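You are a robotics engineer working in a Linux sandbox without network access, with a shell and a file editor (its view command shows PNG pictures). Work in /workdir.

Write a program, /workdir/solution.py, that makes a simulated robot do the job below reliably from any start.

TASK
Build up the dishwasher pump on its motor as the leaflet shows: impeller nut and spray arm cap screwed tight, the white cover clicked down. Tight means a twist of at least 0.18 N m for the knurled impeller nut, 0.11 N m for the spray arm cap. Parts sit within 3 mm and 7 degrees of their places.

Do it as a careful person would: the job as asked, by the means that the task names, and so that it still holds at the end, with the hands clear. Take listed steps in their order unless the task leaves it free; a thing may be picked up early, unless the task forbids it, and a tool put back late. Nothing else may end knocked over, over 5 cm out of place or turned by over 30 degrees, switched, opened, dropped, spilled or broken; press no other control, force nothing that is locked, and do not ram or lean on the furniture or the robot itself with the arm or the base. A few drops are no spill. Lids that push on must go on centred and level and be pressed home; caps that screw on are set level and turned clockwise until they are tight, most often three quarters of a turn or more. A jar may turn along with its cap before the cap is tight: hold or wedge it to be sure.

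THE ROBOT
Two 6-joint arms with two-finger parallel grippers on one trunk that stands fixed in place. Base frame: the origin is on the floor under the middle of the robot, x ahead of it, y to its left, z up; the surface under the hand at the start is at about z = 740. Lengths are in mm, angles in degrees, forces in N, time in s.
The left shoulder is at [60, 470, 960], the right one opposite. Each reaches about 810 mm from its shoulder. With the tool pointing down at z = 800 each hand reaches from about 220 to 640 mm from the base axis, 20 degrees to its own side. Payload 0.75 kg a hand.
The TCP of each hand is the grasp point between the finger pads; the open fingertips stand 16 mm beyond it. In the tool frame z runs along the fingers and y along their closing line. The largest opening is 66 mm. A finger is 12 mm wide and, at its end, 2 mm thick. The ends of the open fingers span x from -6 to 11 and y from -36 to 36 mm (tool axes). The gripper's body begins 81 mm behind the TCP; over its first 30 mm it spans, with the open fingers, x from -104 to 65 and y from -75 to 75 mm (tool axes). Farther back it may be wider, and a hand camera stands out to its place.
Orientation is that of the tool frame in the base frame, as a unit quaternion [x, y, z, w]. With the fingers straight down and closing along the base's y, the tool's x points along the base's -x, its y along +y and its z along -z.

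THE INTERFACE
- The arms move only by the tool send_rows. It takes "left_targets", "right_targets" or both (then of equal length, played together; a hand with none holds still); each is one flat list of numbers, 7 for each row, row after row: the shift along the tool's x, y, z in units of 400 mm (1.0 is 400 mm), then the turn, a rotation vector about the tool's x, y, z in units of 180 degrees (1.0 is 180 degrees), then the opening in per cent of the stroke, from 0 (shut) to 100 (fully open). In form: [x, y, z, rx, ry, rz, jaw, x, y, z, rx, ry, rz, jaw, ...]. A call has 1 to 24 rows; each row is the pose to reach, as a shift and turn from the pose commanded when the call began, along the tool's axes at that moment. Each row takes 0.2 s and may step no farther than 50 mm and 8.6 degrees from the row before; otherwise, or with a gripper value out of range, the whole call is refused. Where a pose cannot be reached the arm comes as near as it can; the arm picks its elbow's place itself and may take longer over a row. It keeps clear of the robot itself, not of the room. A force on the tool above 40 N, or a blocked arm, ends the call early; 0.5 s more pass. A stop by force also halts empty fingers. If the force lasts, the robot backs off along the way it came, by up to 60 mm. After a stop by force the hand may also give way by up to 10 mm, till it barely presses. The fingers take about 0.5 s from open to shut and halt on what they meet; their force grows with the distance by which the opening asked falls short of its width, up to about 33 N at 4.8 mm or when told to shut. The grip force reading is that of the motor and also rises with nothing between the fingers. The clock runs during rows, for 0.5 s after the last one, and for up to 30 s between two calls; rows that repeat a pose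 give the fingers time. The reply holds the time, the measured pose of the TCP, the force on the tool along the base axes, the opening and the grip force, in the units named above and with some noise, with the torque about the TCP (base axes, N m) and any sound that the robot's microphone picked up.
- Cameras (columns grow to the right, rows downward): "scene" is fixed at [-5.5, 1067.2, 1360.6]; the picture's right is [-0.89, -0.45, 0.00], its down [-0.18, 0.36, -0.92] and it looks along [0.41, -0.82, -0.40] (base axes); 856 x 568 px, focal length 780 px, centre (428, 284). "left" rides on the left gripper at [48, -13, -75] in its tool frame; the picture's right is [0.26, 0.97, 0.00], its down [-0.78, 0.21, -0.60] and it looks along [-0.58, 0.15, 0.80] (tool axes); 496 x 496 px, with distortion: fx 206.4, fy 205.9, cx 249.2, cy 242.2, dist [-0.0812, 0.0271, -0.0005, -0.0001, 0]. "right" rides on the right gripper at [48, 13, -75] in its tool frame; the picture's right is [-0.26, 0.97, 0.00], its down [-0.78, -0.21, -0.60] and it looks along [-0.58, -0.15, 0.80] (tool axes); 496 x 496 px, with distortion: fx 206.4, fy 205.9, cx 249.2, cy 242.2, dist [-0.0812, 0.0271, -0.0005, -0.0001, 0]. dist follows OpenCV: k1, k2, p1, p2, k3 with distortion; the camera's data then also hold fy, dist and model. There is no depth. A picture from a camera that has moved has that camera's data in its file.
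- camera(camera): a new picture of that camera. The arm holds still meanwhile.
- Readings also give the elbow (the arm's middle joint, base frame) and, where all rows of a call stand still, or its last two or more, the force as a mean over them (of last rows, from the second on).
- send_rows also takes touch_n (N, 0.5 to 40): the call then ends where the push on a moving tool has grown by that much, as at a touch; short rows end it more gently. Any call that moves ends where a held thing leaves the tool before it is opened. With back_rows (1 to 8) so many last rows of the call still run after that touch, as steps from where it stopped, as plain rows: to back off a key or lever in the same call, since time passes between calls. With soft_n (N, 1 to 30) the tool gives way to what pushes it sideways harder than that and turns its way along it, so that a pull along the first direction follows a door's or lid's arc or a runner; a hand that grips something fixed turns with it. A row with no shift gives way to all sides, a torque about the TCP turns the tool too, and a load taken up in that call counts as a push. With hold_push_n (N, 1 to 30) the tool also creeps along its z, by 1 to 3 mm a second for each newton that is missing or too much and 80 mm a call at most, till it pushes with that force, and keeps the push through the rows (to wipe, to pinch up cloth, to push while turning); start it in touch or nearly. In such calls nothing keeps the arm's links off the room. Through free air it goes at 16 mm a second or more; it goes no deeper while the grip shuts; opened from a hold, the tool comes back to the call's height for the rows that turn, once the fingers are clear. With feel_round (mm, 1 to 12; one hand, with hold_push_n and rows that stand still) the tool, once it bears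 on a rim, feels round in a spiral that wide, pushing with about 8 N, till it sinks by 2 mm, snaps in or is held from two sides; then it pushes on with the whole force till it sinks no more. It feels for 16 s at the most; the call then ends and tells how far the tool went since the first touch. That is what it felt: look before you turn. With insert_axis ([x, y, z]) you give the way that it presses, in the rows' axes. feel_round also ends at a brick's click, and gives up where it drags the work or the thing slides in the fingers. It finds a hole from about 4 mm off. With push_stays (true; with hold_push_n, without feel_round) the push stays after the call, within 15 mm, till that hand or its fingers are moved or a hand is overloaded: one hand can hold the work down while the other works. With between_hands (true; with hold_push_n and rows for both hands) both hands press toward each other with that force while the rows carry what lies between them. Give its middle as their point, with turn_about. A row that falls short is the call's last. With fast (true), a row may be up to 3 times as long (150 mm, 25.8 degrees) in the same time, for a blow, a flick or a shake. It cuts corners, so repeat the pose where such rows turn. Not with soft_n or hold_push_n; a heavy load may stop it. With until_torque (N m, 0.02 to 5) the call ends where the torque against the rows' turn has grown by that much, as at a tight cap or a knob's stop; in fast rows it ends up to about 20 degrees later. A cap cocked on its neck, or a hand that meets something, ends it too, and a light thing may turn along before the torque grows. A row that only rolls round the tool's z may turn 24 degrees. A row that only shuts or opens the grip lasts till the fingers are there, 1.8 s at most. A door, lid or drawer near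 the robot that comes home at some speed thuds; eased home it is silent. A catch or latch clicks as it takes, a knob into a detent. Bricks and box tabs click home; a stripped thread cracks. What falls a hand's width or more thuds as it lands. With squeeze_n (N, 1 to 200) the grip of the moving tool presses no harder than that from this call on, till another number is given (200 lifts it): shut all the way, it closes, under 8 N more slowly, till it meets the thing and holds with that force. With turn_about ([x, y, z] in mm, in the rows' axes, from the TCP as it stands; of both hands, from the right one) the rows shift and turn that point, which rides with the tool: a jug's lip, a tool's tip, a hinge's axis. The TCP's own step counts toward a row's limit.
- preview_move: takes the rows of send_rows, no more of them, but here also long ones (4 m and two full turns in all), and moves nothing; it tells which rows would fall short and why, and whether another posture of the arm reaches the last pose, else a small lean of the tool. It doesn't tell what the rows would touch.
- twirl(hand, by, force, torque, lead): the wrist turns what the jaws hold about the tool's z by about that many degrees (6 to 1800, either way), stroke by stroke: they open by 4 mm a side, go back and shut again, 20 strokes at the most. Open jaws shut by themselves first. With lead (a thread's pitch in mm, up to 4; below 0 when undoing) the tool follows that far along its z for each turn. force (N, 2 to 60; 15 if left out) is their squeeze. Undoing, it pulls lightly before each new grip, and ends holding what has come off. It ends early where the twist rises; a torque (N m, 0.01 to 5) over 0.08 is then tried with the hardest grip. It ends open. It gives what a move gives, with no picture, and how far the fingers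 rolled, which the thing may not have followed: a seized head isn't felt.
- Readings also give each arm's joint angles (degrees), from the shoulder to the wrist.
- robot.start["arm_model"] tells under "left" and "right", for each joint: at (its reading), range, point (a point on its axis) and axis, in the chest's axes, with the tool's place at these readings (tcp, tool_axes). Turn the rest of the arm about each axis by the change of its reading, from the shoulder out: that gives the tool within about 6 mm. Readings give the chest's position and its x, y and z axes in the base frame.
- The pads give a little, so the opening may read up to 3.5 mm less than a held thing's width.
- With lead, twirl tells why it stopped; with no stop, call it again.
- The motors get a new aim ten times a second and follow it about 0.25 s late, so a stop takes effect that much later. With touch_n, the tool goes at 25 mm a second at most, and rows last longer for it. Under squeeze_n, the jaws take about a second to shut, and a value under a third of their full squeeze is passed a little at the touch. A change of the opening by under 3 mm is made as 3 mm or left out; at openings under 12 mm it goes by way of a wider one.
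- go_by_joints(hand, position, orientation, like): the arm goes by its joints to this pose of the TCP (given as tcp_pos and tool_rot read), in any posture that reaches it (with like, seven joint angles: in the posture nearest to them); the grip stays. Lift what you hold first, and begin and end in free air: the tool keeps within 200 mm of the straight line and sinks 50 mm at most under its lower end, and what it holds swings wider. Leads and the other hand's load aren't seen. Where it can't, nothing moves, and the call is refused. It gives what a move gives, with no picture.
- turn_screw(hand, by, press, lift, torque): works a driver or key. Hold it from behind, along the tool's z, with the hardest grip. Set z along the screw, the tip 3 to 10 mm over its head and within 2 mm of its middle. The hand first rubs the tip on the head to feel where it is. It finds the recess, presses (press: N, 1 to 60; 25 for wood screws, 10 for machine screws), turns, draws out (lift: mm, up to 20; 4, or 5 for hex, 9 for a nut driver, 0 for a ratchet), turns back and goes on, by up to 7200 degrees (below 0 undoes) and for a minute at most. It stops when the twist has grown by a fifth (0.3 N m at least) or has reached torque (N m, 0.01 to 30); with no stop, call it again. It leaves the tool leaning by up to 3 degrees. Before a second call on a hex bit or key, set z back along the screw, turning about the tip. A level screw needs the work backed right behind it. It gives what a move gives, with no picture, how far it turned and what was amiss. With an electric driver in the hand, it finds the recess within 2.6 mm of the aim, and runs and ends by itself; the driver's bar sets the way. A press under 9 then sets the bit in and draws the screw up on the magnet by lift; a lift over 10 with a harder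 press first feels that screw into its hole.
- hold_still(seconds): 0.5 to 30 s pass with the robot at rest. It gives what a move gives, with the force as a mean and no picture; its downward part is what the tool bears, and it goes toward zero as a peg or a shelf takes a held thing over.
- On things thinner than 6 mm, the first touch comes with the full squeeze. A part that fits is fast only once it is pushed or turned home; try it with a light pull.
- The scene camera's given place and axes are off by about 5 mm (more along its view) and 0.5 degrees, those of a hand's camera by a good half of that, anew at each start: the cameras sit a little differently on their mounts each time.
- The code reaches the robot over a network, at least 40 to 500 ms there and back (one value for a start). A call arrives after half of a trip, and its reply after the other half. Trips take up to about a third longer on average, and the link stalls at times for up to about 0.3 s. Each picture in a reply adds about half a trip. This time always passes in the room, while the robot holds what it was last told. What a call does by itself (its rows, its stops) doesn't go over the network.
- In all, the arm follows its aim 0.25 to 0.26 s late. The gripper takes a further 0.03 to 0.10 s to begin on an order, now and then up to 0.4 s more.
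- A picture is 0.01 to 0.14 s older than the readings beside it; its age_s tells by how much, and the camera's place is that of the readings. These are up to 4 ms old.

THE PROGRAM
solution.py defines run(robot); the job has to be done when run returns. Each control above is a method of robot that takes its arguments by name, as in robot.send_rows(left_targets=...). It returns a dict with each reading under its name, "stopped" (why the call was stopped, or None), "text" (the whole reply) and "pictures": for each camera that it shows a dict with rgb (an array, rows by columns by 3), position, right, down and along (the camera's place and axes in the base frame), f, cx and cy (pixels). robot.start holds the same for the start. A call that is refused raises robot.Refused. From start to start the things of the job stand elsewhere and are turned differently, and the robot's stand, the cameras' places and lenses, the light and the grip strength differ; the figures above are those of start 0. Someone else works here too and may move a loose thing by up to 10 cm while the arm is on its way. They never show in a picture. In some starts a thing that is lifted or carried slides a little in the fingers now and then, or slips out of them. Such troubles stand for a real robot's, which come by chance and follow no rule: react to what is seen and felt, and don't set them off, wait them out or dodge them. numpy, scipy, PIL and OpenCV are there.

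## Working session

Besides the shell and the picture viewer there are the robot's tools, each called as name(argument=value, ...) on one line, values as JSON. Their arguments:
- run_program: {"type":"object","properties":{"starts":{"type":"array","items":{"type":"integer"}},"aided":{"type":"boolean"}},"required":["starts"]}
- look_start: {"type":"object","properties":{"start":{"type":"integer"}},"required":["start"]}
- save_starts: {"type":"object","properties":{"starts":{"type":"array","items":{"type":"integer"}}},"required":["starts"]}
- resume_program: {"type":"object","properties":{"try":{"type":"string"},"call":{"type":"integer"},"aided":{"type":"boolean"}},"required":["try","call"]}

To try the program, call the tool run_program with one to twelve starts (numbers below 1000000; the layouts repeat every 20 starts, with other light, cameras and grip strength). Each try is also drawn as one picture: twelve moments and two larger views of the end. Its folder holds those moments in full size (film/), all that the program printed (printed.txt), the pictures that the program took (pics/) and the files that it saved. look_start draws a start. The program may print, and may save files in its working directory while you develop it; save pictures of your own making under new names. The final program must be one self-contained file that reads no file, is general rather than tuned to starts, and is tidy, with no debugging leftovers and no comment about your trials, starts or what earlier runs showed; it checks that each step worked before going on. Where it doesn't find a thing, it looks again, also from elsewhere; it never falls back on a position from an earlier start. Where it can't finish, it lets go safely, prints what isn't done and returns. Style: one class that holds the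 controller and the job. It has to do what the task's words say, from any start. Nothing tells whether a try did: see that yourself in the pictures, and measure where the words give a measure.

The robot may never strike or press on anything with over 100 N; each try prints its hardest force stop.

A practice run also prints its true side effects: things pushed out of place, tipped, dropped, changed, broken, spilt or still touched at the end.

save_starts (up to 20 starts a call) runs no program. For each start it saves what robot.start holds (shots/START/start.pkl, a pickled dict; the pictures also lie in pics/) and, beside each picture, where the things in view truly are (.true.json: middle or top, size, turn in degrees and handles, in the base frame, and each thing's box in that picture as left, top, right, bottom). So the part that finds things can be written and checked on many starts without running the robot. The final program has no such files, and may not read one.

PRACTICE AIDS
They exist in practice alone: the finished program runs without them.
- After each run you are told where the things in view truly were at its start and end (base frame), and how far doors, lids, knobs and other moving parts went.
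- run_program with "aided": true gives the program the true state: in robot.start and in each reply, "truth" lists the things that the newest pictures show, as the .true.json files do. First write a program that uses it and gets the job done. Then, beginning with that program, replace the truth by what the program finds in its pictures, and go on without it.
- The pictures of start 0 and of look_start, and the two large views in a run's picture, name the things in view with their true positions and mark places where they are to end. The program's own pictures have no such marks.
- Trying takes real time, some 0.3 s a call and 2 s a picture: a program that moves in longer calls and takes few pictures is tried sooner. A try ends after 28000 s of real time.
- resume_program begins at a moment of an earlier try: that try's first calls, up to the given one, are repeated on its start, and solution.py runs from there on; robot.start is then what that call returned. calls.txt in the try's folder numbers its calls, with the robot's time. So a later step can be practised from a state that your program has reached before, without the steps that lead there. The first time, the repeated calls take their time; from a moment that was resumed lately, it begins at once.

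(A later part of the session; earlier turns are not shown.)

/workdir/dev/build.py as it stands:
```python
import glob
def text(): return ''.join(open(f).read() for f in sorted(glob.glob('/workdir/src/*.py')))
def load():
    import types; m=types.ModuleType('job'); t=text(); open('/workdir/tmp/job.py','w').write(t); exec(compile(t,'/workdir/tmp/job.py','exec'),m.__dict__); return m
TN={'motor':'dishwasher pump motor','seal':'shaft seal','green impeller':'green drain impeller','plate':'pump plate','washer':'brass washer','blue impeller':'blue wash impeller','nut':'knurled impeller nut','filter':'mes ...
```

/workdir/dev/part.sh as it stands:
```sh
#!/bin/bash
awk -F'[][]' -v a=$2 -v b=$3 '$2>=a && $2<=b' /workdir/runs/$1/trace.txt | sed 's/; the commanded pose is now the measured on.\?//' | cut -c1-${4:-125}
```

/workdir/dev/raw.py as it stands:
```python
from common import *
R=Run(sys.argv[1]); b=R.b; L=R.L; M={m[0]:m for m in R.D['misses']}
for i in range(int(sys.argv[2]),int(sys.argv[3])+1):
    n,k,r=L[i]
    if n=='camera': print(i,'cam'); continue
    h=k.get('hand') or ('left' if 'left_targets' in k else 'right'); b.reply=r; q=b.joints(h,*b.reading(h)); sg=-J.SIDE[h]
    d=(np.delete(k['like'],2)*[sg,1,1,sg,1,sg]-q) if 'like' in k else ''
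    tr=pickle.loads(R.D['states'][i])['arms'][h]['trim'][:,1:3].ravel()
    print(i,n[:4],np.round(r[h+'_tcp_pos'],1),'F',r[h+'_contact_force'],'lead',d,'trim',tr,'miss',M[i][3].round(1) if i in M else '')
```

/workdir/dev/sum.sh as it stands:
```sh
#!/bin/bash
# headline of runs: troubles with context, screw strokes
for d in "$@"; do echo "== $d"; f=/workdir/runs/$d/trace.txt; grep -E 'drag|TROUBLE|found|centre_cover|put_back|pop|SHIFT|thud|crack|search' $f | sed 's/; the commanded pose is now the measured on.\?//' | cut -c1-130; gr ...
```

run_program(starts=[921,100,102,105,107,111,116,119], aided=true)

```text
start 921: the program ran to its end; ended at 875 s after 915 calls; force stops 0; side effects: none; picture: runs/063_start921/film.png
truly, at the start (base frame, mm): dishwasher pump motor middle [593.0, 70.0, 801.0], turned -84.0 degrees; shaft seal middle [410.0, 207.0, 748.0], turned -90.0 degrees; green drain impeller middle [420.0, 287.0, 758.0], turned -90.0 degrees; pump plate middle [447.0, 389.0, 750.0], turned -70.0 degrees; brass washer middle [480.0, 207.0, 748.0], turned -90.0 degrees; blue wash impeller middle [565.0, 237.0, 754.0], turned -90.0 degrees; mesh filter middle [595.0, 387.0, 766.0], turned -90.0 degrees; red bearing ring middle [503.0, -133.0, 748.0], turned -97.0 degrees; red bearing ring middle [409.0, -240.0, 748.0], turned 59.0 degrees; spray arm middle [511.0, -321.0, 753.0], turned -7.0 degrees; knurled impeller nut middle [645.0, 237.0, 750.0], turned -90.0 degrees; pump cover middle [607.0, -186.0, 795.0], turned -97.0 degrees; spray arm cap middle [419.0, -164.0, 757.0], turned -97.0 degrees; spray arm tray middle [521.0, -236.0, 746.0], turned -97.0 degrees; wide pump tray middle [525.0, 322.0, 746.0], turned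 -90.0 degrees
truly, at the end (base frame, mm): dishwasher pump motor middle [390.0, 47.0, 801.0], turned -65.0 degrees; mesh filter middle [389.0, 47.0, 809.0], turned -134.0 degrees; red bearing ring middle [390.0, 47.0, 902.0], turned 83.0 degrees; spray arm middle [390.0, 47.0, 889.0], turned 15.0 degrees; pump cover middle [390.0, 47.0, 865.0], turned -66.0 degrees; spray arm cap middle [390.0, 47.0, 920.0], turned -93.0 degrees; wide pump tray middle [525.0, 322.0, 746.0], turned -90.0 degrees; spray arm tray middle [521.0, -236.0, 746.0], turned -97.0 degrees; ginger tin middle [485.0, -685.0, 778.0], turned -95.0 degrees; nutmeg tin middle [565.0, -685.0, 778.0], turned -84.0 degrees
The pump is built up.
calls 916 clock 875.0 cpu 45

start 100: the program ran to its end; ended at 1487 s after 995 calls; force stops 0; side effects: none; picture: runs/063_start100/film.png
truly, at the start (base frame, mm): dishwasher pump motor middle [613.0, -52.0, 801.0], turned 12.0 degrees; shaft seal middle [410.0, 107.0, 748.0], turned -90.0 degrees; green drain impeller middle [420.0, 187.0, 758.0], turned -90.0 degrees; pump plate middle [435.0, 297.0, 750.0], turned -90.0 degrees; brass washer middle [480.0, 107.0, 748.0], turned -90.0 degrees; blue wash impeller middle [565.0, 137.0, 754.0], turned -90.0 degrees; mesh filter middle [609.0, 304.0, 766.0], turned -16.0 degrees; red bearing ring middle [498.0, -249.0, 748.0], turned -89.0 degrees; red bearing ring middle [465.0, -352.0, 748.0], turned 60.0 degrees; spray arm middle [533.0, -433.0, 753.0], turned 1.0 degrees; knurled impeller nut middle [645.0, 137.0, 750.0], turned -90.0 degrees; pump cover middle [609.0, -286.0, 795.0], turned -89.0 degrees; spray arm cap middle [419.0, -291.0, 757.0], turned -89.0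 degrees; wide pump tray middle [525.0, 222.0, 746.0], turned -90.0 degrees; spray arm tray middle [531.0, -348.0, 746.0], turned -89.0 degrees
truly, at the end (base frame, mm): dishwasher pump motor middle [394.0, -54.0, 801.0], turned 2.0 degrees; pump plate middle [394.0, -54.0, 816.0], turned -123.0 degrees; blue wash impeller middle [394.0, -54.0, 842.0], turned -116.0 degrees; mesh filter middle [394.0, -54.0, 809.0], turned -56.0 degrees; red bearing ring middle [394.0, -54.0, 902.0], turned -64.0 degrees; red bearing ring middle [394.0, -54.0, 876.0], turned 94.0 degrees; spray arm middle [394.0, -54.0, 889.0], turned 15.0 degrees; knurled impeller nut middle [394.0, -54.0, 858.0], turned -153.0 degrees; pump cover middle [394.0, -54.0, 865.0], turned -54.0 degrees; spray arm cap middle [394.0, -54.0, 920.0], turned -79.0 degrees; spray arm tray middle [531.0, -348.0, 746.0], turned -89.0 degrees; wide pump tray middle [525.0, 223.0, 746.0], turned -90.0 degrees
The pump is built up.
calls 996 clock 1486.7 cpu 46

start 102: the program ran to its end; ended at 902 s after 926 calls; force stops 0; side effects: none; picture: runs/063_start102/film.png
truly, at the start (base frame, mm): dishwasher pump motor middle [407.0, -7.0, 801.0], turned 171.0 degrees; shaft seal middle [282.0, 160.0, 748.0], turned -95.0 degrees; green drain impeller middle [295.0, 248.0, 758.0], turned -60.0 degrees; pump plate middle [304.0, 367.0, 750.0], turned -155.0 degrees; brass washer middle [352.0, 154.0, 748.0], turned -95.0 degrees; blue wash impeller middle [439.0, 175.0, 754.0], turned -95.0 degrees; mesh filter middle [484.0, 322.0, 766.0], turned -95.0 degrees; red bearing ring middle [381.0, -192.0, 748.0], turned -87.0 degrees; red bearing ring middle [414.0, -306.0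, 748.0], turned 17.0 degrees; spray arm middle [422.0, -374.0, 753.0], turned 3.0 degrees; knurled impeller nut middle [519.0, 168.0, 750.0], turned -95.0 degrees; pump cover middle [493.0, -225.0, 795.0], turned -87.0 degrees; spray arm cap middle [304.0, -236.0, 757.0], turned -87.0 degrees; wide pump tray middle [408.0, 264.0, 746.0], turned -95.0 degrees; spray arm tray middle [417.0, -290.0, 746.0], turned -87.0 degrees
truly, at the end (base frame, mm): dishwasher pump motor middle [344.0, -18.0, 801.0], turned 164.0 degrees; pump plate middle [343.0, -18.0, 816.0], turned 167.0 degrees; blue wash impeller middle [344.0, -18.0, 842.0], turned -121.0 degrees; mesh filter middle [343.0, -18.0, 809.0], turned -135.0 degrees; red bearing ring middle [344.0, -18.0, 902.0], turned -70.0 degrees; red bearing ring middle [344.0, -18.0, 876.0], turned 38.0 degrees; spray arm middle [344.0, -18.0, 889.0], turned 15.0 degrees; knurled impeller nut middle [344.0, -18.0, 858.0], turned -137.0 degrees; pump cover middle [344.0, -18.0, 865.0], turned -58.0 degrees; spray arm cap middle [344.0, -18.0, 920.0], turned -87.0 degrees; spray arm tray middle [417.0, -290.0, 746.0], turned -87.0 degrees; wide pump tray middle [408.0, 264.0, 746.0], turned -95.0 degrees; ginger tin middle [385.0, -735.0, 778.0], turned -95.0 degrees; nutmeg tin middle [465.0, -735.0, 778.0], turned -84.0 degrees; swivel spout middle [650.0, 555.0, 792.0], turned -90.0 degrees; nylon bearing ring middle [555.0, 655.0, 744.0], turned -90.0 degrees
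The pump is built up.
calls 927 clock 902.0 cpu 45

start 105: the program ran to its end; ended at 1144 s after 1126 calls; force stops 0; side effects: none; picture: runs/063_start105/film.png
truly, at the start (base frame, mm): dishwasher pump motor middle [461.0, -49.0, 801.0], turned 144.0 degrees; shaft seal middle [365.0, 116.0, 748.0], turned -90.0 degrees; green drain impeller middle [375.0, 196.0, 758.0], turned -90.0 degrees; pump plate middle [387.0, 334.0, 750.0], turned -164.0 degrees; brass washer middle [435.0, 116.0, 748.0], turned -90.0 degrees; blue wash impeller middle [520.0, 146.0, 754.0], turned -90.0 degrees; mesh filter middle [566.0, 304.0, 766.0], turned -58.0 degrees; red bearing ring middle [431.0, -248.0, 748.0], turned -91.0 degrees; red bearing ring middle [415.0, -373.0, 748.0], turned 89.0 degrees; spray arm middle [458.0, -433.0, 753.0], turned -1.0 degrees; knurled impeller nut middle [600.0, 147.0, 750.0], turned -90.0 degrees; pump cover middle [540.0, -289.0, 795.0], turned -91.0 degrees; spray arm cap middle [350.0, -287.0, 757.0], turned -91.0 degrees; wide pump tray middle [480.0, 231.0, 746.0], turned -90.0 degrees; spray arm tray middle [459.0, -349.0, 746.0], turned -91.0 degrees
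truly, at the end (base frame, mm): dishwasher pump motor middle [342.0, -18.0, 801.0], turned 118.0 degrees; pump plate middle [342.0, -18.0, 816.0], turned 158.0 degrees; blue wash impeller middle [342.0, -17.0, 842.0], turned -116.0 degrees; mesh filter middle [342.0, -17.0, 809.0], turned -98.0 degrees; red bearing ring middle [342.0, -18.0, 902.0], turned -64.0 degrees; red bearing ring middle [342.0, -18.0, 876.0], turned 102.0 degrees; spray arm middle [342.0, -18.0, 889.0], turned 15.0 degrees; knurled impeller nut middle [342.0, -18.0, 858.0], turned -150.0 degrees; pump cover middle [342.0, -18.0, 865.0], turned -53.0 degrees; spray arm cap middle [342.0, -18.0, 920.0], turned -83.0 degrees; spray arm tray middle [459.0, -349.0, 746.0], turned -91.0 degrees; wide pump tray middle [480.0, 231.0, 746.0], turned -90.0 degrees; nylon bearing ring middle [605.0, 605.0, 744.0], turned -90.0 degrees; ginger tin middle [435.0, -785.0, 778.0], turned -95.0 degrees
The pump is built up.
calls 1127 clock 1143.7 cpu 46

start 107: the program ran to its end; ended at 980 s after 865 calls; force stops 0; side effects: none; picture: runs/063_start107/film.png
truly, at the start (base frame, mm): dishwasher pump motor middle [484.0, 35.0, 801.0], turned 83.0 degrees; shaft seal middle [326.0, 173.0, 748.0], turned -89.0 degrees; green drain impeller middle [358.0, 259.0, 758.0], turned -153.0 degrees; pump plate middle [331.0, 392.0, 750.0], turned 12.0 degrees; brass washer middle [396.0, 174.0, 748.0], turned -89.0 degrees; blue wash impeller middle [480.0, 205.0, 754.0], turned -89.0 degrees; mesh filter middle [529.0, 367.0, 766.0], turned 158.0 degrees; red bearing ring middle [391.0, -140.0, 748.0], turned -92.0 degrees; red bearing ring middle [375.0, -231.0, 748.0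], turned 49.0 degrees; spray arm middle [416.0, -325.0, 753.0], turned -2.0 degrees; knurled impeller nut middle [560.0, 206.0, 750.0], turned -89.0 degrees; pump cover middle [500.0, -183.0, 795.0], turned -92.0 degrees; spray arm cap middle [310.0, -177.0, 757.0], turned -92.0 degrees; spray arm tray middle [418.0, -240.0, 746.0], turned -92.0 degrees; wide pump tray middle [440.0, 289.0, 746.0], turned -89.0 degrees; pump leaflet middle [720.0, 48.0, 873.0], turned -90.0 degrees
truly, at the end (base frame, mm): dishwasher pump motor middle [337.0, 19.0, 801.0], turned 127.0 degrees; pump plate middle [337.0, 19.0, 816.0], turned -31.0 degrees; mesh filter middle [337.0, 18.0, 809.0], turned 114.0 degrees; red bearing ring middle [337.0, 19.0, 902.0], turned -76.0 degrees; red bearing ring middle [337.0, 19.0, 876.0], turned 73.0 degrees; spray arm middle [337.0, 19.0, 889.0], turned 16.0 degrees; pump cover middle [337.0, 19.0, 865.0], turned -65.0 degrees; spray arm cap middle [337.0, 19.0, 920.0], turned -95.0 degrees; wide pump tray middle [440.0, 289.0, 746.0], turned -89.0 degrees; spray arm tray middle [418.0, -240.0, 746.0], turned -92.0 degrees; ginger tin middle [385.0, -685.0, 778.0], turned -95.0 degrees; nutmeg tin middle [465.0, -685.0, 778.0], turned -84.0 degrees; moving label middle [605.0, -665.0, 815.0], turned -90.0 degrees; swivel spout middle [650.0, 605.0, 792.0], turned -90.0 degrees
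The pump is built up.
calls 866 clock 979.4 cpu 41

start 111: the program ran to its end; ended at 1188 s after 1113 calls; force stops 0; side effects: none; picture: runs/063_start111/film.png
truly, at the start (base frame, mm): dishwasher pump motor middle [530.0, -110.0, 801.0], turned -76.0 degrees; shaft seal middle [362.0, 51.0, 748.0], turned -90.0 degrees; green drain impeller middle [425.0, 131.0, 758.0], turned 130.0 degrees; pump plate middle [364.0, 248.0, 750.0], turned 57.0 degrees; brass washer middle [432.0, 51.0, 748.0], turned -90.0 degrees; blue wash impeller middle [517.0, 82.0, 754.0], turned -90.0 degrees; mesh filter middle [546.0, 232.0, 766.0], turned -90.0 degrees; red bearing ring middle [450.0, -295.0, 748.0], turned -90.0 degrees; red bearing ring middle [386.0, -406.0, 748.0], turned 164.0 degrees; spray arm middle [478.0, -481.0, 753.0], turned 0.0 degrees; knurled impeller nut middle [597.0, 82.0, 750.0], turned -90.0 degrees; pump cover middle [559.0, -336.0, 795.0], turned -90.0 degrees; spray arm cap middle [369.0, -335.0, 757.0], turned -90.0 degrees; wide pump tray middle [477.0, 166.0, 746.0], turned -90.0 degrees; spray arm tray middle [479.0, -396.0, 746.0], turned -90.0 degrees
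truly, at the end (base frame, mm): dishwasher pump motor middle [342.0, -71.0, 801.0], turned -135.0 degrees; mesh filter middle [341.0, -71.0, 809.0], turned -128.0 degrees; red bearing ring middle [342.0, -71.0, 902.0], turned -146.0 degrees; spray arm middle [342.0, -71.0, 889.0], turned 15.0 degrees; pump cover middle [342.0, -71.0, 865.0], turned -51.0 degrees; spray arm cap middle [342.0, -71.0, 920.0], turned -58.0 degrees; spray arm tray middle [479.0, -396.0, 746.0], turned -90.0 degrees; wide pump tray middle [477.0, 166.0, 746.0], turned -90.0 degrees; nylon bearing ring middle [605.0, 555.0, 744.0], turned -90.0 degrees
811 spray arm: stopped (right hand): the held thing left the tool; the commanded pose is now the measured one
841 spray arm: stopped (right hand): the held thing left the tool; the commanded pose is now the measured one
The pump is built up.
calls 1114 clock 1188.2 cpu 53

start 116: the program ran to its end; ended at 1359 s after 1095 calls; force stops 0; side effects: none; picture: runs/063_start116/film.png
truly, at the start (base frame, mm): dishwasher pump motor middle [459.0, 42.0, 801.0], turned 72.0 degrees; shaft seal middle [360.0, 207.0, 748.0], turned -90.0 degrees; green drain impeller middle [416.0, 283.0, 758.0], turned 28.0 degrees; pump plate middle [368.0, 400.0, 750.0], turned 180.0 degrees; brass washer middle [430.0, 207.0, 748.0], turned -90.0 degrees; blue wash impeller middle [515.0, 237.0, 754.0], turned -90.0 degrees; mesh filter middle [545.0, 387.0, 766.0], turned -90.0 degrees; red bearing ring middle [442.0, -130.0, 748.0], turned -91.0 degrees; red bearing ring middle [414.0, -249.0, 748.0], turned -75.0 degrees; spray arm middle [469.0, -315.0, 753.0], turned -1.0 degrees; knurled impeller nut middle [595.0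, 237.0, 750.0], turned -90.0 degrees; pump cover middle [551.0, -171.0, 795.0], turned -91.0 degrees; spray arm cap middle [361.0, -168.0, 757.0], turned -91.0 degrees; spray arm tray middle [470.0, -230.0, 746.0], turned -91.0 degrees; wide pump tray middle [475.0, 322.0, 746.0], turned -90.0 degrees
truly, at the end (base frame, mm): dishwasher pump motor middle [342.0, 19.0, 801.0], turned 105.0 degrees; mesh filter middle [343.0, 19.0, 809.0], turned -139.0 degrees; red bearing ring middle [342.0, 19.0, 902.0], turned -73.0 degrees; red bearing ring middle [342.0, 19.0, 876.0], turned -47.0 degrees; spray arm middle [342.0, 19.0, 889.0], turned 15.0 degrees; pump cover middle [342.0, 19.0, 865.0], turned -62.0 degrees; spray arm cap middle [342.0, 19.0, 920.0], turned -76.0 degrees; wide pump tray middle [475.0, 321.0, 746.0], turned -90.0 degrees; spray arm tray middle [470.0, -230.0, 746.0], turned -91.0 degrees; ginger tin middle [435.0, -685.0, 778.0], turned -95.0 degrees; nutmeg tin middle [515.0, -685.0, 778.0], turned -84.0 degrees
197 plate: stopped (left hand): the held thing left the tool; the commanded pose is now the measured one
373 nut: stopped (left hand): the held thing left the tool; the commanded pose is now the measured one
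780 spray arm: stopped (right hand): the held thing left the tool; the commanded pose is now the measured one
The pump is built up.
calls 1096 clock 1358.5 cpu 46

start 119: the program ran to its end; ended at 1208 s after 896 calls; force stops 0; side effects: none; picture: runs/063_start119/film.png
truly, at the start (base frame, mm): dishwasher pump motor middle [450.0, 45.0, 801.0], turned 89.0 degrees; shaft seal middle [360.0, 207.0, 748.0], turned -90.0 degrees; green drain impeller middle [345.0, 282.0, 758.0], turned -5.0 degrees; pump plate middle [364.0, 397.0, 750.0], turned 134.0 degrees; brass washer middle [430.0, 207.0, 748.0], turned -90.0 degrees; blue wash impeller middle [515.0, 237.0, 754.0], turned -90.0 degrees; mesh filter middle [529.0, 402.0, 766.0], turned 87.0 degrees; red bearing ring middle [440.0, -126.0, 748.0], turned -88.0 degrees; red bearing ring middle [348.0, -228.0, 748.0], turned -103.0 degrees; spray arm middle [476.0, -309.0, 753.0], turned 2.0 degrees; knurled impeller nut middle [595.0, 237.0, 750.0], turned -90.0 degrees; pump cover middle [551.0, -162.0, 795.0], turned -88.0 degrees; spray arm cap middle [361.0, -168.0, 757.0], turned -88.0 degrees; wide pump tray middle [475.0, 322.0, 746.0], turned -90.0 degrees; spray arm tray middle [473.0, -224.0, 746.0], turned -88.0 degrees
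truly, at the end (base frame, mm): dishwasher pump motor middle [332.0, 11.0, 801.0], turned 118.0 degrees; pump plate middle [331.0, 11.0, 816.0], turned 87.0 degrees; mesh filter middle [332.0, 11.0, 809.0], turned 38.0 degrees; red bearing ring middle [332.0, 11.0, 902.0], turned -70.0 degrees; spray arm middle [331.0, 11.0, 889.0], turned 15.0 degrees; pump cover middle [332.0, 11.0, 865.0], turned -60.0 degrees; spray arm cap middle [332.0, 11.0, 920.0], turned -88.0 degrees; wide pump tray middle [475.0, 322.0, 746.0], turned -90.0 degrees; spray arm tray middle [473.0, -224.0, 746.0], turned -88.0 degrees; ginger tin middle [435.0, -685.0, 778.0], turned -95.0 degrees; nutmeg tin middle [515.0, -685.0, 778.0], turned -84.0 degrees
The pump is built up.
calls 897 clock 1207.7 cpu 44
```

```bash
cd /workdir && dev/sum.sh 063_start921 063_start100 063_start102 063_start105 063_start107 063_start111 063_start116 063_start119
```

```text
== 063_start921
[32] drag [594.5  66.6 740. ] -> [386.4  46.6 740. ]
[317]   0.2 0.3 96.9 t2.6 (0 0 96 t0) .53 m.71 g17.9 Fz2 ->96 SHIFT[-0.1  0.1  0.6]0.44>0.54
[662]   1.2 1.2 170.4 t4.5 (1 1 169 t7) .69 m.83 g38.4 Fz12 ->167 SHIFT[ 0.3  0.2 -0.8]0.34>0.69
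[718]   0.2 0.5 170.6 t1.4 (1 1 165 t2) .64 m.87 g49.3 Fz1 ->169 SHIFT[ 0.2 -0.1 -0.3]0.53>0.64
288:-49 288:24 287:94 288:173 288:-112 287:-36 287:33 192:-149 13:-150 4:-151 15:-152 3:-152 287:-4 288:69 287:146 222:-84 3:-86 5:-90 2:-91 3:-93 
== 063_start100
[32] drag [613.9 -51.7 740. ] -> [394.6 -54.2 740. ]
[183]   0.7 -0.7 58.3 t1.5 (0 1 57 t1) .63 m.64 g18.7 Fz2 ->60 SHIFT[ 0.4 -0.6  0.4]0.48>0.62
[322]   0.2 0.1 95.8 t1.2 (0 1 95 t0) .52 m.75 g18.0 Fz1 ->96 SHIFT[-0.   0.3  0.4]0.42>0.52
[563]   -1.0 -1.1 142.6 t0.7 (-1 -1 141 t1) .66 m.61 g2.6 Fz-2 SHIFT[-0.4  0.1 -0.7]0.43>0.65
[581]   -0.3 0.3 47.2 t0.2 (0 0 46 t0) .58 m.56 g2.6 Fz-1 ->48 SHIFT[-0.1  0.1  0.6]0.46>0.58
[669] centre_cover right
287:-46 288:34 288:105 288:-179 288:-107 287:-32 287:41 196:-151 2:-151 5:-152 2:-152 5:-153 287:10 288:84 287:159 246:-69 2:-71 5:-76 2:-77 2:-79 
== 063_start102
[32] search motor
[37] found 405.1 -6.7 -0.0 t0.0 (407 -7 0 t0)
[37] drag [405.1  -6.7 740. ] -> [339.6 -20.  740. ]
[313]   0.0 0.0 96.3 t2.9 (0 0 94 t0) .60 m.78 g18.0 Fz2 ->96 SHIFT[0.2 0.  0.9]0.49>0.60
[558]   -1.5 0.5 142.1 t0.7 (-1 0 139 t1) .71 m.58 g2.8 Fz-2 SHIFT[-0.3  0.2 -0.8]0.54>0.71
[570]   -0.2 0.7 52.9 t0.4 (0 1 51 t0) .64 m.41 g2.8 Fz-0 ->54 SHIFT[ 0.2 -0.2  0.1]0.49>0.64
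287:-46 287:29 287:105 287:-179 287:-105 287:-31 288:45 196:-133 20:-135 3:-136 2:-136 5:-137 288:17 287:91 288:166 261:-70 7:-77 5:-82 4:-87 0:-87 
== 063_start105
[32] drag [461.8 -48.1 740. ] -> [341.1 -17.5 740. ]
[165]   -0.1 0.6 105.6 t0.8 (0 0 104 t1) .70 m.68 g18.6 Fz3 ->107 SHIFT[-0.5  0.7  0.7]0.53>0.70
[170]   -0.1 0.5 57.6 t1.5 (0 0 56 t1) .61 m.65 g18.6 Fz1 ->60 SHIFT[ 0.1 -0.3 -0.1]0.49>0.61
[309]   0.1 -0.1 97.8 t3.4 (0 0 96 t0) .56 m.72 g18.1 Fz1 ->96 SHIFT[0.  0.1 1.2]0.45>0.56
[687] centre_cover right
287:-44 288:34 287:108 287:-177 287:-103 287:-28 287:48 209:-145 2:-146 3:-149 4:-149 2:-150 71:-127 287:-43 288:46 288:122 193:-73 4:-77 5:-82 1:-83 0:-83 
== 063_start107
[32] drag [484.2  32.1 740. ] -> [332.4  22.3 740. ]
287:-43 287:29 287:107 287:180 287:-102 287:-30 287:47 195:-154 13:-154 3:-155 14:-155 4:-156 287:-10 287:68 287:140 246:-80 16:-95 0:-95 1:-95 2:-95 
== 063_start111
[32] drag [ 531.4 -110.8  740. ] -> [342.5 -71.8 740. ]
[183]   0.0 -0.9 59.4 t1.1 (0 0 58 t0) .59 m.65 g18.9 Fz2 ->60 SHIFT[ 0.4 -0.8  0. ]0.40>0.56
[811] TROUBLE stopped (right hand): the held thing left the tool
[818] search spray arm
[822] found 136.1 -409.5 4.0 t0.0 (137 -408 4 t0)
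[841] TROUBLE stopped (right hand): the held thing left the tool
288:-44 288:32 287:104 287:177 288:-108 288:-38 287:41 184:-135 17:-137 5:-141 2:-141 5:-143 287:12 288:87 288:162 206:-42 7:-49 5:-54 4:-58 0:-58 
== 063_start116
[31] drag [459.2  38.7 740. ] -> [336.3  18.8 740. ]
[101]   0.3 0.9 141.0 t0.2 (0 1 141 t0) .42 m.74 g25.6 Fz-1 SHIFT[-0.1  0.5 -1.8]0.14>0.42
[197]   STOP stopped (left hand): the held thing left the tool ['heard: thud']
[197] TROUBLE stopped (left hand): the held thing left the tool
[202] search plate
[206] found 16.8 190.9 4.1 t0.0 (14 191 3 t5)
[255]   0.2 2.9 78.6 t4.7 (-2 2 82 t3) .41 m.68 g32.6 Fz5 ->77 SHIFT[-0.5  3.1 -0.7]0.30>0.41
[373] TROUBLE stopped (left hand): the held thing left the tool
[380] search nut
[384] found 256.0 213.6 4.0 t0.0 (254 215 4 t0)
[780]   STOP stopped (right hand): the held thing left the tool ['heard: thud']
[780] TROUBLE stopped (right hand): the held thing left the tool
[785] search spray arm
[789] found 117.4 -608.3 -0.0 t0.0 (123 -608 0 t0)
287:-62 288:17 287:88 288:168 287:-119 288:-42 288:27 201:-164 3:-164 5:-165 3:-165 6:-166 287:-4 288:80 287:171 249:-64 5:-67 5:-70 6:-76 1:-75 
== 063_start119
[31] drag [447.6  44.2 740. ] -> [339.   19.1 740. ]
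[303]   0.2 0.3 94.3 t2.1 (0 0 93 t0) .54 m.72 g18.0 Fz1 ->96 SHIFT[-0.1  0.2  0.6]0.40>0.55
[576]   0.0 0.0 74.0 t0.0 (-1 0 75 t0) .39 m.75 g65.8 Fz-2 SHIFT[-0.2 -0.   1.7]0.42>0.55
287:-54 288:19 288:91 287:167 288:-121 287:-44 288:26 177:-142 1:-141 1:-142 2:-142 1:-142 287:1 287:80 288:154 229:-76 12:-88 0:-88 2:-88 1:-88 
```

```bash
cd /workdir && dev/part.sh 063_start111 795 880; echo; dev/part.sh 063_start116 185 210; dev/part.sh 063_start116 360 386;  dev/part.sh 063_start116 768 800
```

```text
[796]   134.7 -409.4 4.3 t0.0 (136 -410 4 t0) .74 m.00 g65.9 Fz2
[799]   134.6 -409.1 4.3 t0.0 (136 -410 4 t0) .75 m.00 g65.9 Fz2
[807]    shut 49.3 tool miss [-1.3  0.5 -1. ] F [-0.4, -0.7, 0.5]
[810]   134.4 -408.3 37.9 t0.6 (136 -408 37 t0) .61 m.00 g49.3 Fz-3
[810] blade -0.5347820956034706
[811]   STOP stopped (right hand): the held thing left the tool []
[811] TROUBLE stopped (right hand): the held thing left the tool
[818] search spray arm
[822]   136.1 -409.5 4.0 t0.0 (137 -408 4 t0) .69 m.00 g65.9 Fz-0
[822] found 136.1 -409.5 4.0 t0.0 (137 -408 4 t0)
[822] pick spray arm 1
[825]   135.7 -408.5 4.1 t0.1 (137 -408 4 t0) .73 m.00 g65.9 Fz1
[825] close_on right head -1 lean 8
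[831]   135.7 -408.3 4.6 t0.2 (137 -408 4 t0) .75 m.00 g65.9 Fz1
[834]   135.7 -408.4 4.4 t0.4 (137 -408 4 t0) .75 m.00 g65.9 Fz1
[839]    shut 49.3 tool miss [-0.8  0.3 -0.2] F [-0.9, 0.2, 1.1]
[841]   STOP stopped (right hand): the held thing left the tool []
[841] TROUBLE stopped (right hand): the held thing left the tool
[850] survey
[871]   136.2 -409.2 3.1 t0.4 (138 -410 4 t0) .00 m.00 g65.7 Fz-0
[874]   136.2 -409.2 3.1 t0.4 (138 -410 4 t0) .00 m.00 g65.7 Fz-2
[878]   136.2 -409.2 3.1 t0.4 (138 -410 4 t0) .00 m.00 g65.7 Fz-2

[188]    shut 32.2 tool miss [-0.5  0.9 -0.3] F [-1.4, 0.1, -0.7]
[191]   31.1 380.7 38.7 t0.6 (27 381 38 t0) .71 m.00 g32.2 Fz-3
[197]   STOP stopped (left hand): the held thing left the tool ['heard: thud']
[197] TROUBLE stopped (left hand): the held thing left the tool
[202] search plate
[206]   16.8 190.9 4.1 t0.0 (14 191 3 t5) .63 m.62 g66.0 Fz-0
[206] found 16.8 190.9 4.1 t0.0 (14 191 3 t5)
[206] pick plate 1
[206] close_on left head -41 lean 8
[209]   19.4 190.2 2.0 t0.5 (14 191 3 t5) .50 m.00 g66.0 Fz1
[362]   256.5 214.8 4.0 t0.0 (255 217 4 t0) .72 m.00 g66.0 Fz1
[367]   256.3 214.9 4.1 t0.0 (255 217 4 t0) .61 m.00 g45.0 Fz-0
[371]    shut 24.8 tool miss [ 0.6 -0.1 -0.8] F [-0.1, 0.4, 0.9]
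[373]   STOP stopped (left hand): the held thing left the tool []
[373] TROUBLE stopped (left hand): the held thing left the tool
[380] search nut
[384]   256.0 213.6 4.0 t0.0 (254 215 4 t0) .69 m.00 g66.0 Fz-2
[384] found 256.0 213.6 4.0 t0.0 (254 215 4 t0)
[384] pick nut 1
[384] close_on left head -24 lean 8
[772]    shut 49.2 tool miss [ 0.3 -0.3  0.5] F [-0.3, -0.8, -0.2]
[775]   123.6 -335.4 37.8 t0.4 (127 -334 37 t0) .59 m.00 g49.2 Fz-3
[775] blade -1.510825965858988
[780]   STOP stopped (right hand): the held thing left the tool ['heard: thud']
[780] TROUBLE stopped (right hand): the held thing left the tool
[785] search spray arm
[789]   117.4 -608.3 -0.0 t0.0 (123 -608 0 t0) .75 m.00 g66.0 Fz-0
[789] found 117.4 -608.3 -0.0 t0.0 (123 -608 0 t0)
[789] pick spray arm 1
[794]   117.3 -608.6 0.2 t0.2 (123 -608 0 t0) .72 m.00 g66.0 Fz1
[794] close_on right head 2 lean 8
[800]   116.9 -608.6 0.3 t0.4 (123 -608 0 t0) .77 m.00 g66.0 Fz1
```

```bash
cd /workdir && cat dev/tr.py | head -20; python3 dev/raw.py 063_start116 772 790 | cut -c1-260; python3 dev/tr.py 063_start116 772 790 'spray arm' | cut -c1-200
```

```text
import sys,pickle; sys.path[:0]=['/workdir/dev']
from build import TN
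run,a,b=sys.argv[1],int(sys.argv[2]),int(sys.argv[3]); names=sys.argv[4].split(',')
L=pickle.load(open(f'/workdir/runs/{run}/rec.pkl','rb'))
for i in range(a,b+1):
    c,k,r=L[i]; h=k.get('hand') or k.get('camera') or ('left' if 'left_targets' in k else 'right')
    T=[(t['centre'],t['foot_top_z'],t['tilt'],t['yaw']) for n in names for t in r.get('truth') or [] if t['name']==TN[n]]
    print(i,c[:4],r.get(h+'_tcp_pos'),r.get(h+'_contact_force'),r.get(h+'_finger_gap'),*T, 'POP' if 'pop' in r.get('text','').partition('heard')[2] else '')
772 send [ 469.1 -311.7  767.7] F [-0.3, -0.8, -0.2] lead  trim [-0.14 -0.11  0.07  0.01] miss 
773 go_b [ 469.8 -311.8  783.8] F [-0.5, -0.3, -2.7] lead [-0.24 -2.73 -0.59  0.51 -0.03 -0.43] trim [-0.14 -0.11  0.07  0.01] miss 
774 go_b [ 469.3 -312.   800.7] F [2.1, 1.5, -2.9] lead [-0.1  -2.66 -0.01 -0.09  0.35  0.09] trim [-0.14 -0.11  0.07  0.01] miss [-0.  0. -2.]
775 cam
776 go_b [ 469.7 -312.4  840.9] F [-0.7, -0.8, -3.3] lead [-0.03 -2.49 -0.89  0.21  0.27 -0.22] trim [-0.14 -0.11  0.07  0.01] miss 
777 go_b [ 470.5 -311.8  881.6] F [-0.1, -0.4, -3.0] lead [ 0.17 -2.67 -0.66  0.06  0.16 -0.13] trim [-0.21 -0.09  0.07  0.01] miss 
778 go_b [ 469.5 -311.4  923.1] F [-0.1, -0.6, -2.5] lead [-0.06 -2.4  -1.04  0.12  0.48 -0.2 ] trim [-0.34 -0.03  0.07  0.01] miss 
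779 go_b [ 469.9 -312.3  963.9] F [-0.6, -0.8, -2.7] lead [-0.17 -2.29 -1.04  0.01  0.47 -0.1 ] trim [-0.27 -0.06  0.07  0.01] miss [-0.1  0.4  0.8]
780 go_b [ 469.3 -312.5  965.5] F [-1.3, 0.2, -0.6] lead [16.04  3.77 -5.85 -1.47  2.14 10.9 ] trim [-0.17 -0.08  0.07  0.01] miss 
781 go_b [ 469.8 -312.2  965.6] F [0.3, 0.0, -0.1] lead [ 0.02 -1.24 -0.4  -0.06  0.15  0.02] trim [-0.17 -0.08  0.07  0.01] miss 
782 go_b [ 469.6 -312.3  965.7] F [-0.7, 0.9, -1.2] lead [ 0.02 -1.25 -0.36 -0.03 -0.14 -0.09] trim [-0.17 -0.08  0.07  0.01] miss 
783 send [ 469.7 -311.9  966. ] F [-0.3, 0.9, -0.8] lead  trim [-0.17 -0.08  0.07  0.01] miss 
784 go_b [ 469.9 -311.8  974.7] F [0.2, 0.4, -1.7] lead [-0.08 -2.38 -0.81  0.11  0.21 -0.22] trim [-0.17 -0.08  0.07  0.01] miss [0.2 0.1 0.7]
785 go_b [ 469.7 -311.9  987. ] F [-0.4, 0.0, -2.0] lead [-0.13 -2.35 -0.8   0.2   0.12 -0.32] trim [-0.17 -0.08  0.07  0.01] miss [-0.1  0.1  1. ]
786 go_b [ 469.7 -311.5  987.4] F [0.6, 0.0, 0.4] lead [ 0.05 -1.18 -0.38 -0.21  0.02 -0.03] trim [-0.16 -0.04  0.07  0.01] miss 
787 send [ 469.8 -311.7  987.5] F [1.3, 1.3, -0.3] lead  trim [-0.16 -0.04  0.07  0.01] miss 
788 go_b [ 469.5 -313.2  980.6] F [-3.5, -0.7, -0.4] lead [-0.07 -0.16 -0.77  0.17  0.18 -0.01] trim [-0.16 -0.04  0.07  0.01] miss [ 0.3 -0.9  0.5]
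789 cam
790 go_b [ 468.8 -404.   974.1] F [4.4, 0.6, 0.4] lead [-0.43 -2.44  0.35  0.29 -0.46 -0.35] trim [-0.16 -0.01  0.06  0.01] miss 
772 send [469.1, -311.7, 767.7] [-0.3, -0.8, -0.2] 49.2 ([469.0, -315.0, 753.0], [744.0, 762.0], 0, -1.0) 
773 go_b [469.8, -311.8, 783.8] [-0.5, -0.3, -2.7] 49.2 ([470.0, -315.0, 769.0], [760.0, 779.0], 0, -1.0) 
774 go_b [469.3, -312.0, 800.7] [2.1, 1.5, -2.9] 49.2 ([469.0, -315.0, 786.0], [777.0, 796.0], 0, -1.0) 
775 came None None None ([469.0, -315.0, 787.0], [777.0, 796.0], 0, -1.0) 
776 go_b [469.7, -312.4, 840.9] [-0.7, -0.8, -3.3] 49.2 ([469.0, -315.0, 826.0], [817.0, 836.0], 0, -1.0) 
777 go_b [470.5, -311.8, 881.6] [-0.1, -0.4, -3.0] 49.2 ([470.0, -315.0, 867.0], [857.0, 877.0], 0, -1.0) 
778 go_b [469.5, -311.4, 923.1] [-0.1, -0.6, -2.5] 49.2 ([469.0, -314.0, 909.0], [899.0, 918.0], 1, -1.0) 
779 go_b [469.9, -312.3, 963.9] [-0.6, -0.8, -2.7] 50.2 ([469.0, -315.0, 837.0], [814.0, 859.0], 37, -1.0) 
780 go_b [469.3, -312.5, 965.5] [-1.3, 0.2, -0.6] 21.2 ([465.0, -589.0, 749.0], [740.0, 758.0], 0, 3.0) 
781 go_b [469.8, -312.2, 965.6] [0.3, 0.0, -0.1] 0.0 ([465.0, -589.0, 749.0], [740.0, 758.0], 0, 3.0) 
782 go_b [469.6, -312.3, 965.7] [-0.7, 0.9, -1.2] 0.0 ([465.0, -589.0, 749.0], [740.0, 758.0], 0, 3.0) 
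783 send [469.7, -311.9, 966.0] [-0.3, 0.9, -0.8] 13.0 ([465.0, -589.0, 749.0], [740.0, 758.0], 0, 3.0) 
784 go_b [469.9, -311.8, 974.7] [0.2, 0.4, -1.7] 13.0 ([465.0, -589.0, 749.0], [740.0, 758.0], 0, 3.0) 
785 go_b [469.7, -311.9, 987.0] [-0.4, 0.0, -2.0] 13.0 ([465.0, -589.0, 749.0], [740.0, 758.0], 0, 3.0) 
786 go_b [469.7, -311.5, 987.4] [0.6, 0.0, 0.4] 13.0 ([465.0, -589.0, 749.0], [740.0, 758.0], 0, 3.0) 
787 send [469.8, -311.7, 987.5] [1.3, 1.3, -0.3] 66.0 ([465.0, -589.0, 749.0], [740.0, 758.0], 0, 3.0) 
788 go_b [469.5, -313.2, 980.6] [-3.5, -0.7, -0.4] 66.0 ([465.0, -589.0, 749.0], [740.0, 758.0], 0, 3.0) 
789 came None None None ([465.0, -589.0, 749.0], [740.0, 758.0], 0, 3.0) 
790 go_b [468.8, -404.0, 974.1] [4.4, 0.6, 0.4] 66.0 ([465.0, -589.0, 749.0], [740.0, 758.0], 0, 3.0) 
```

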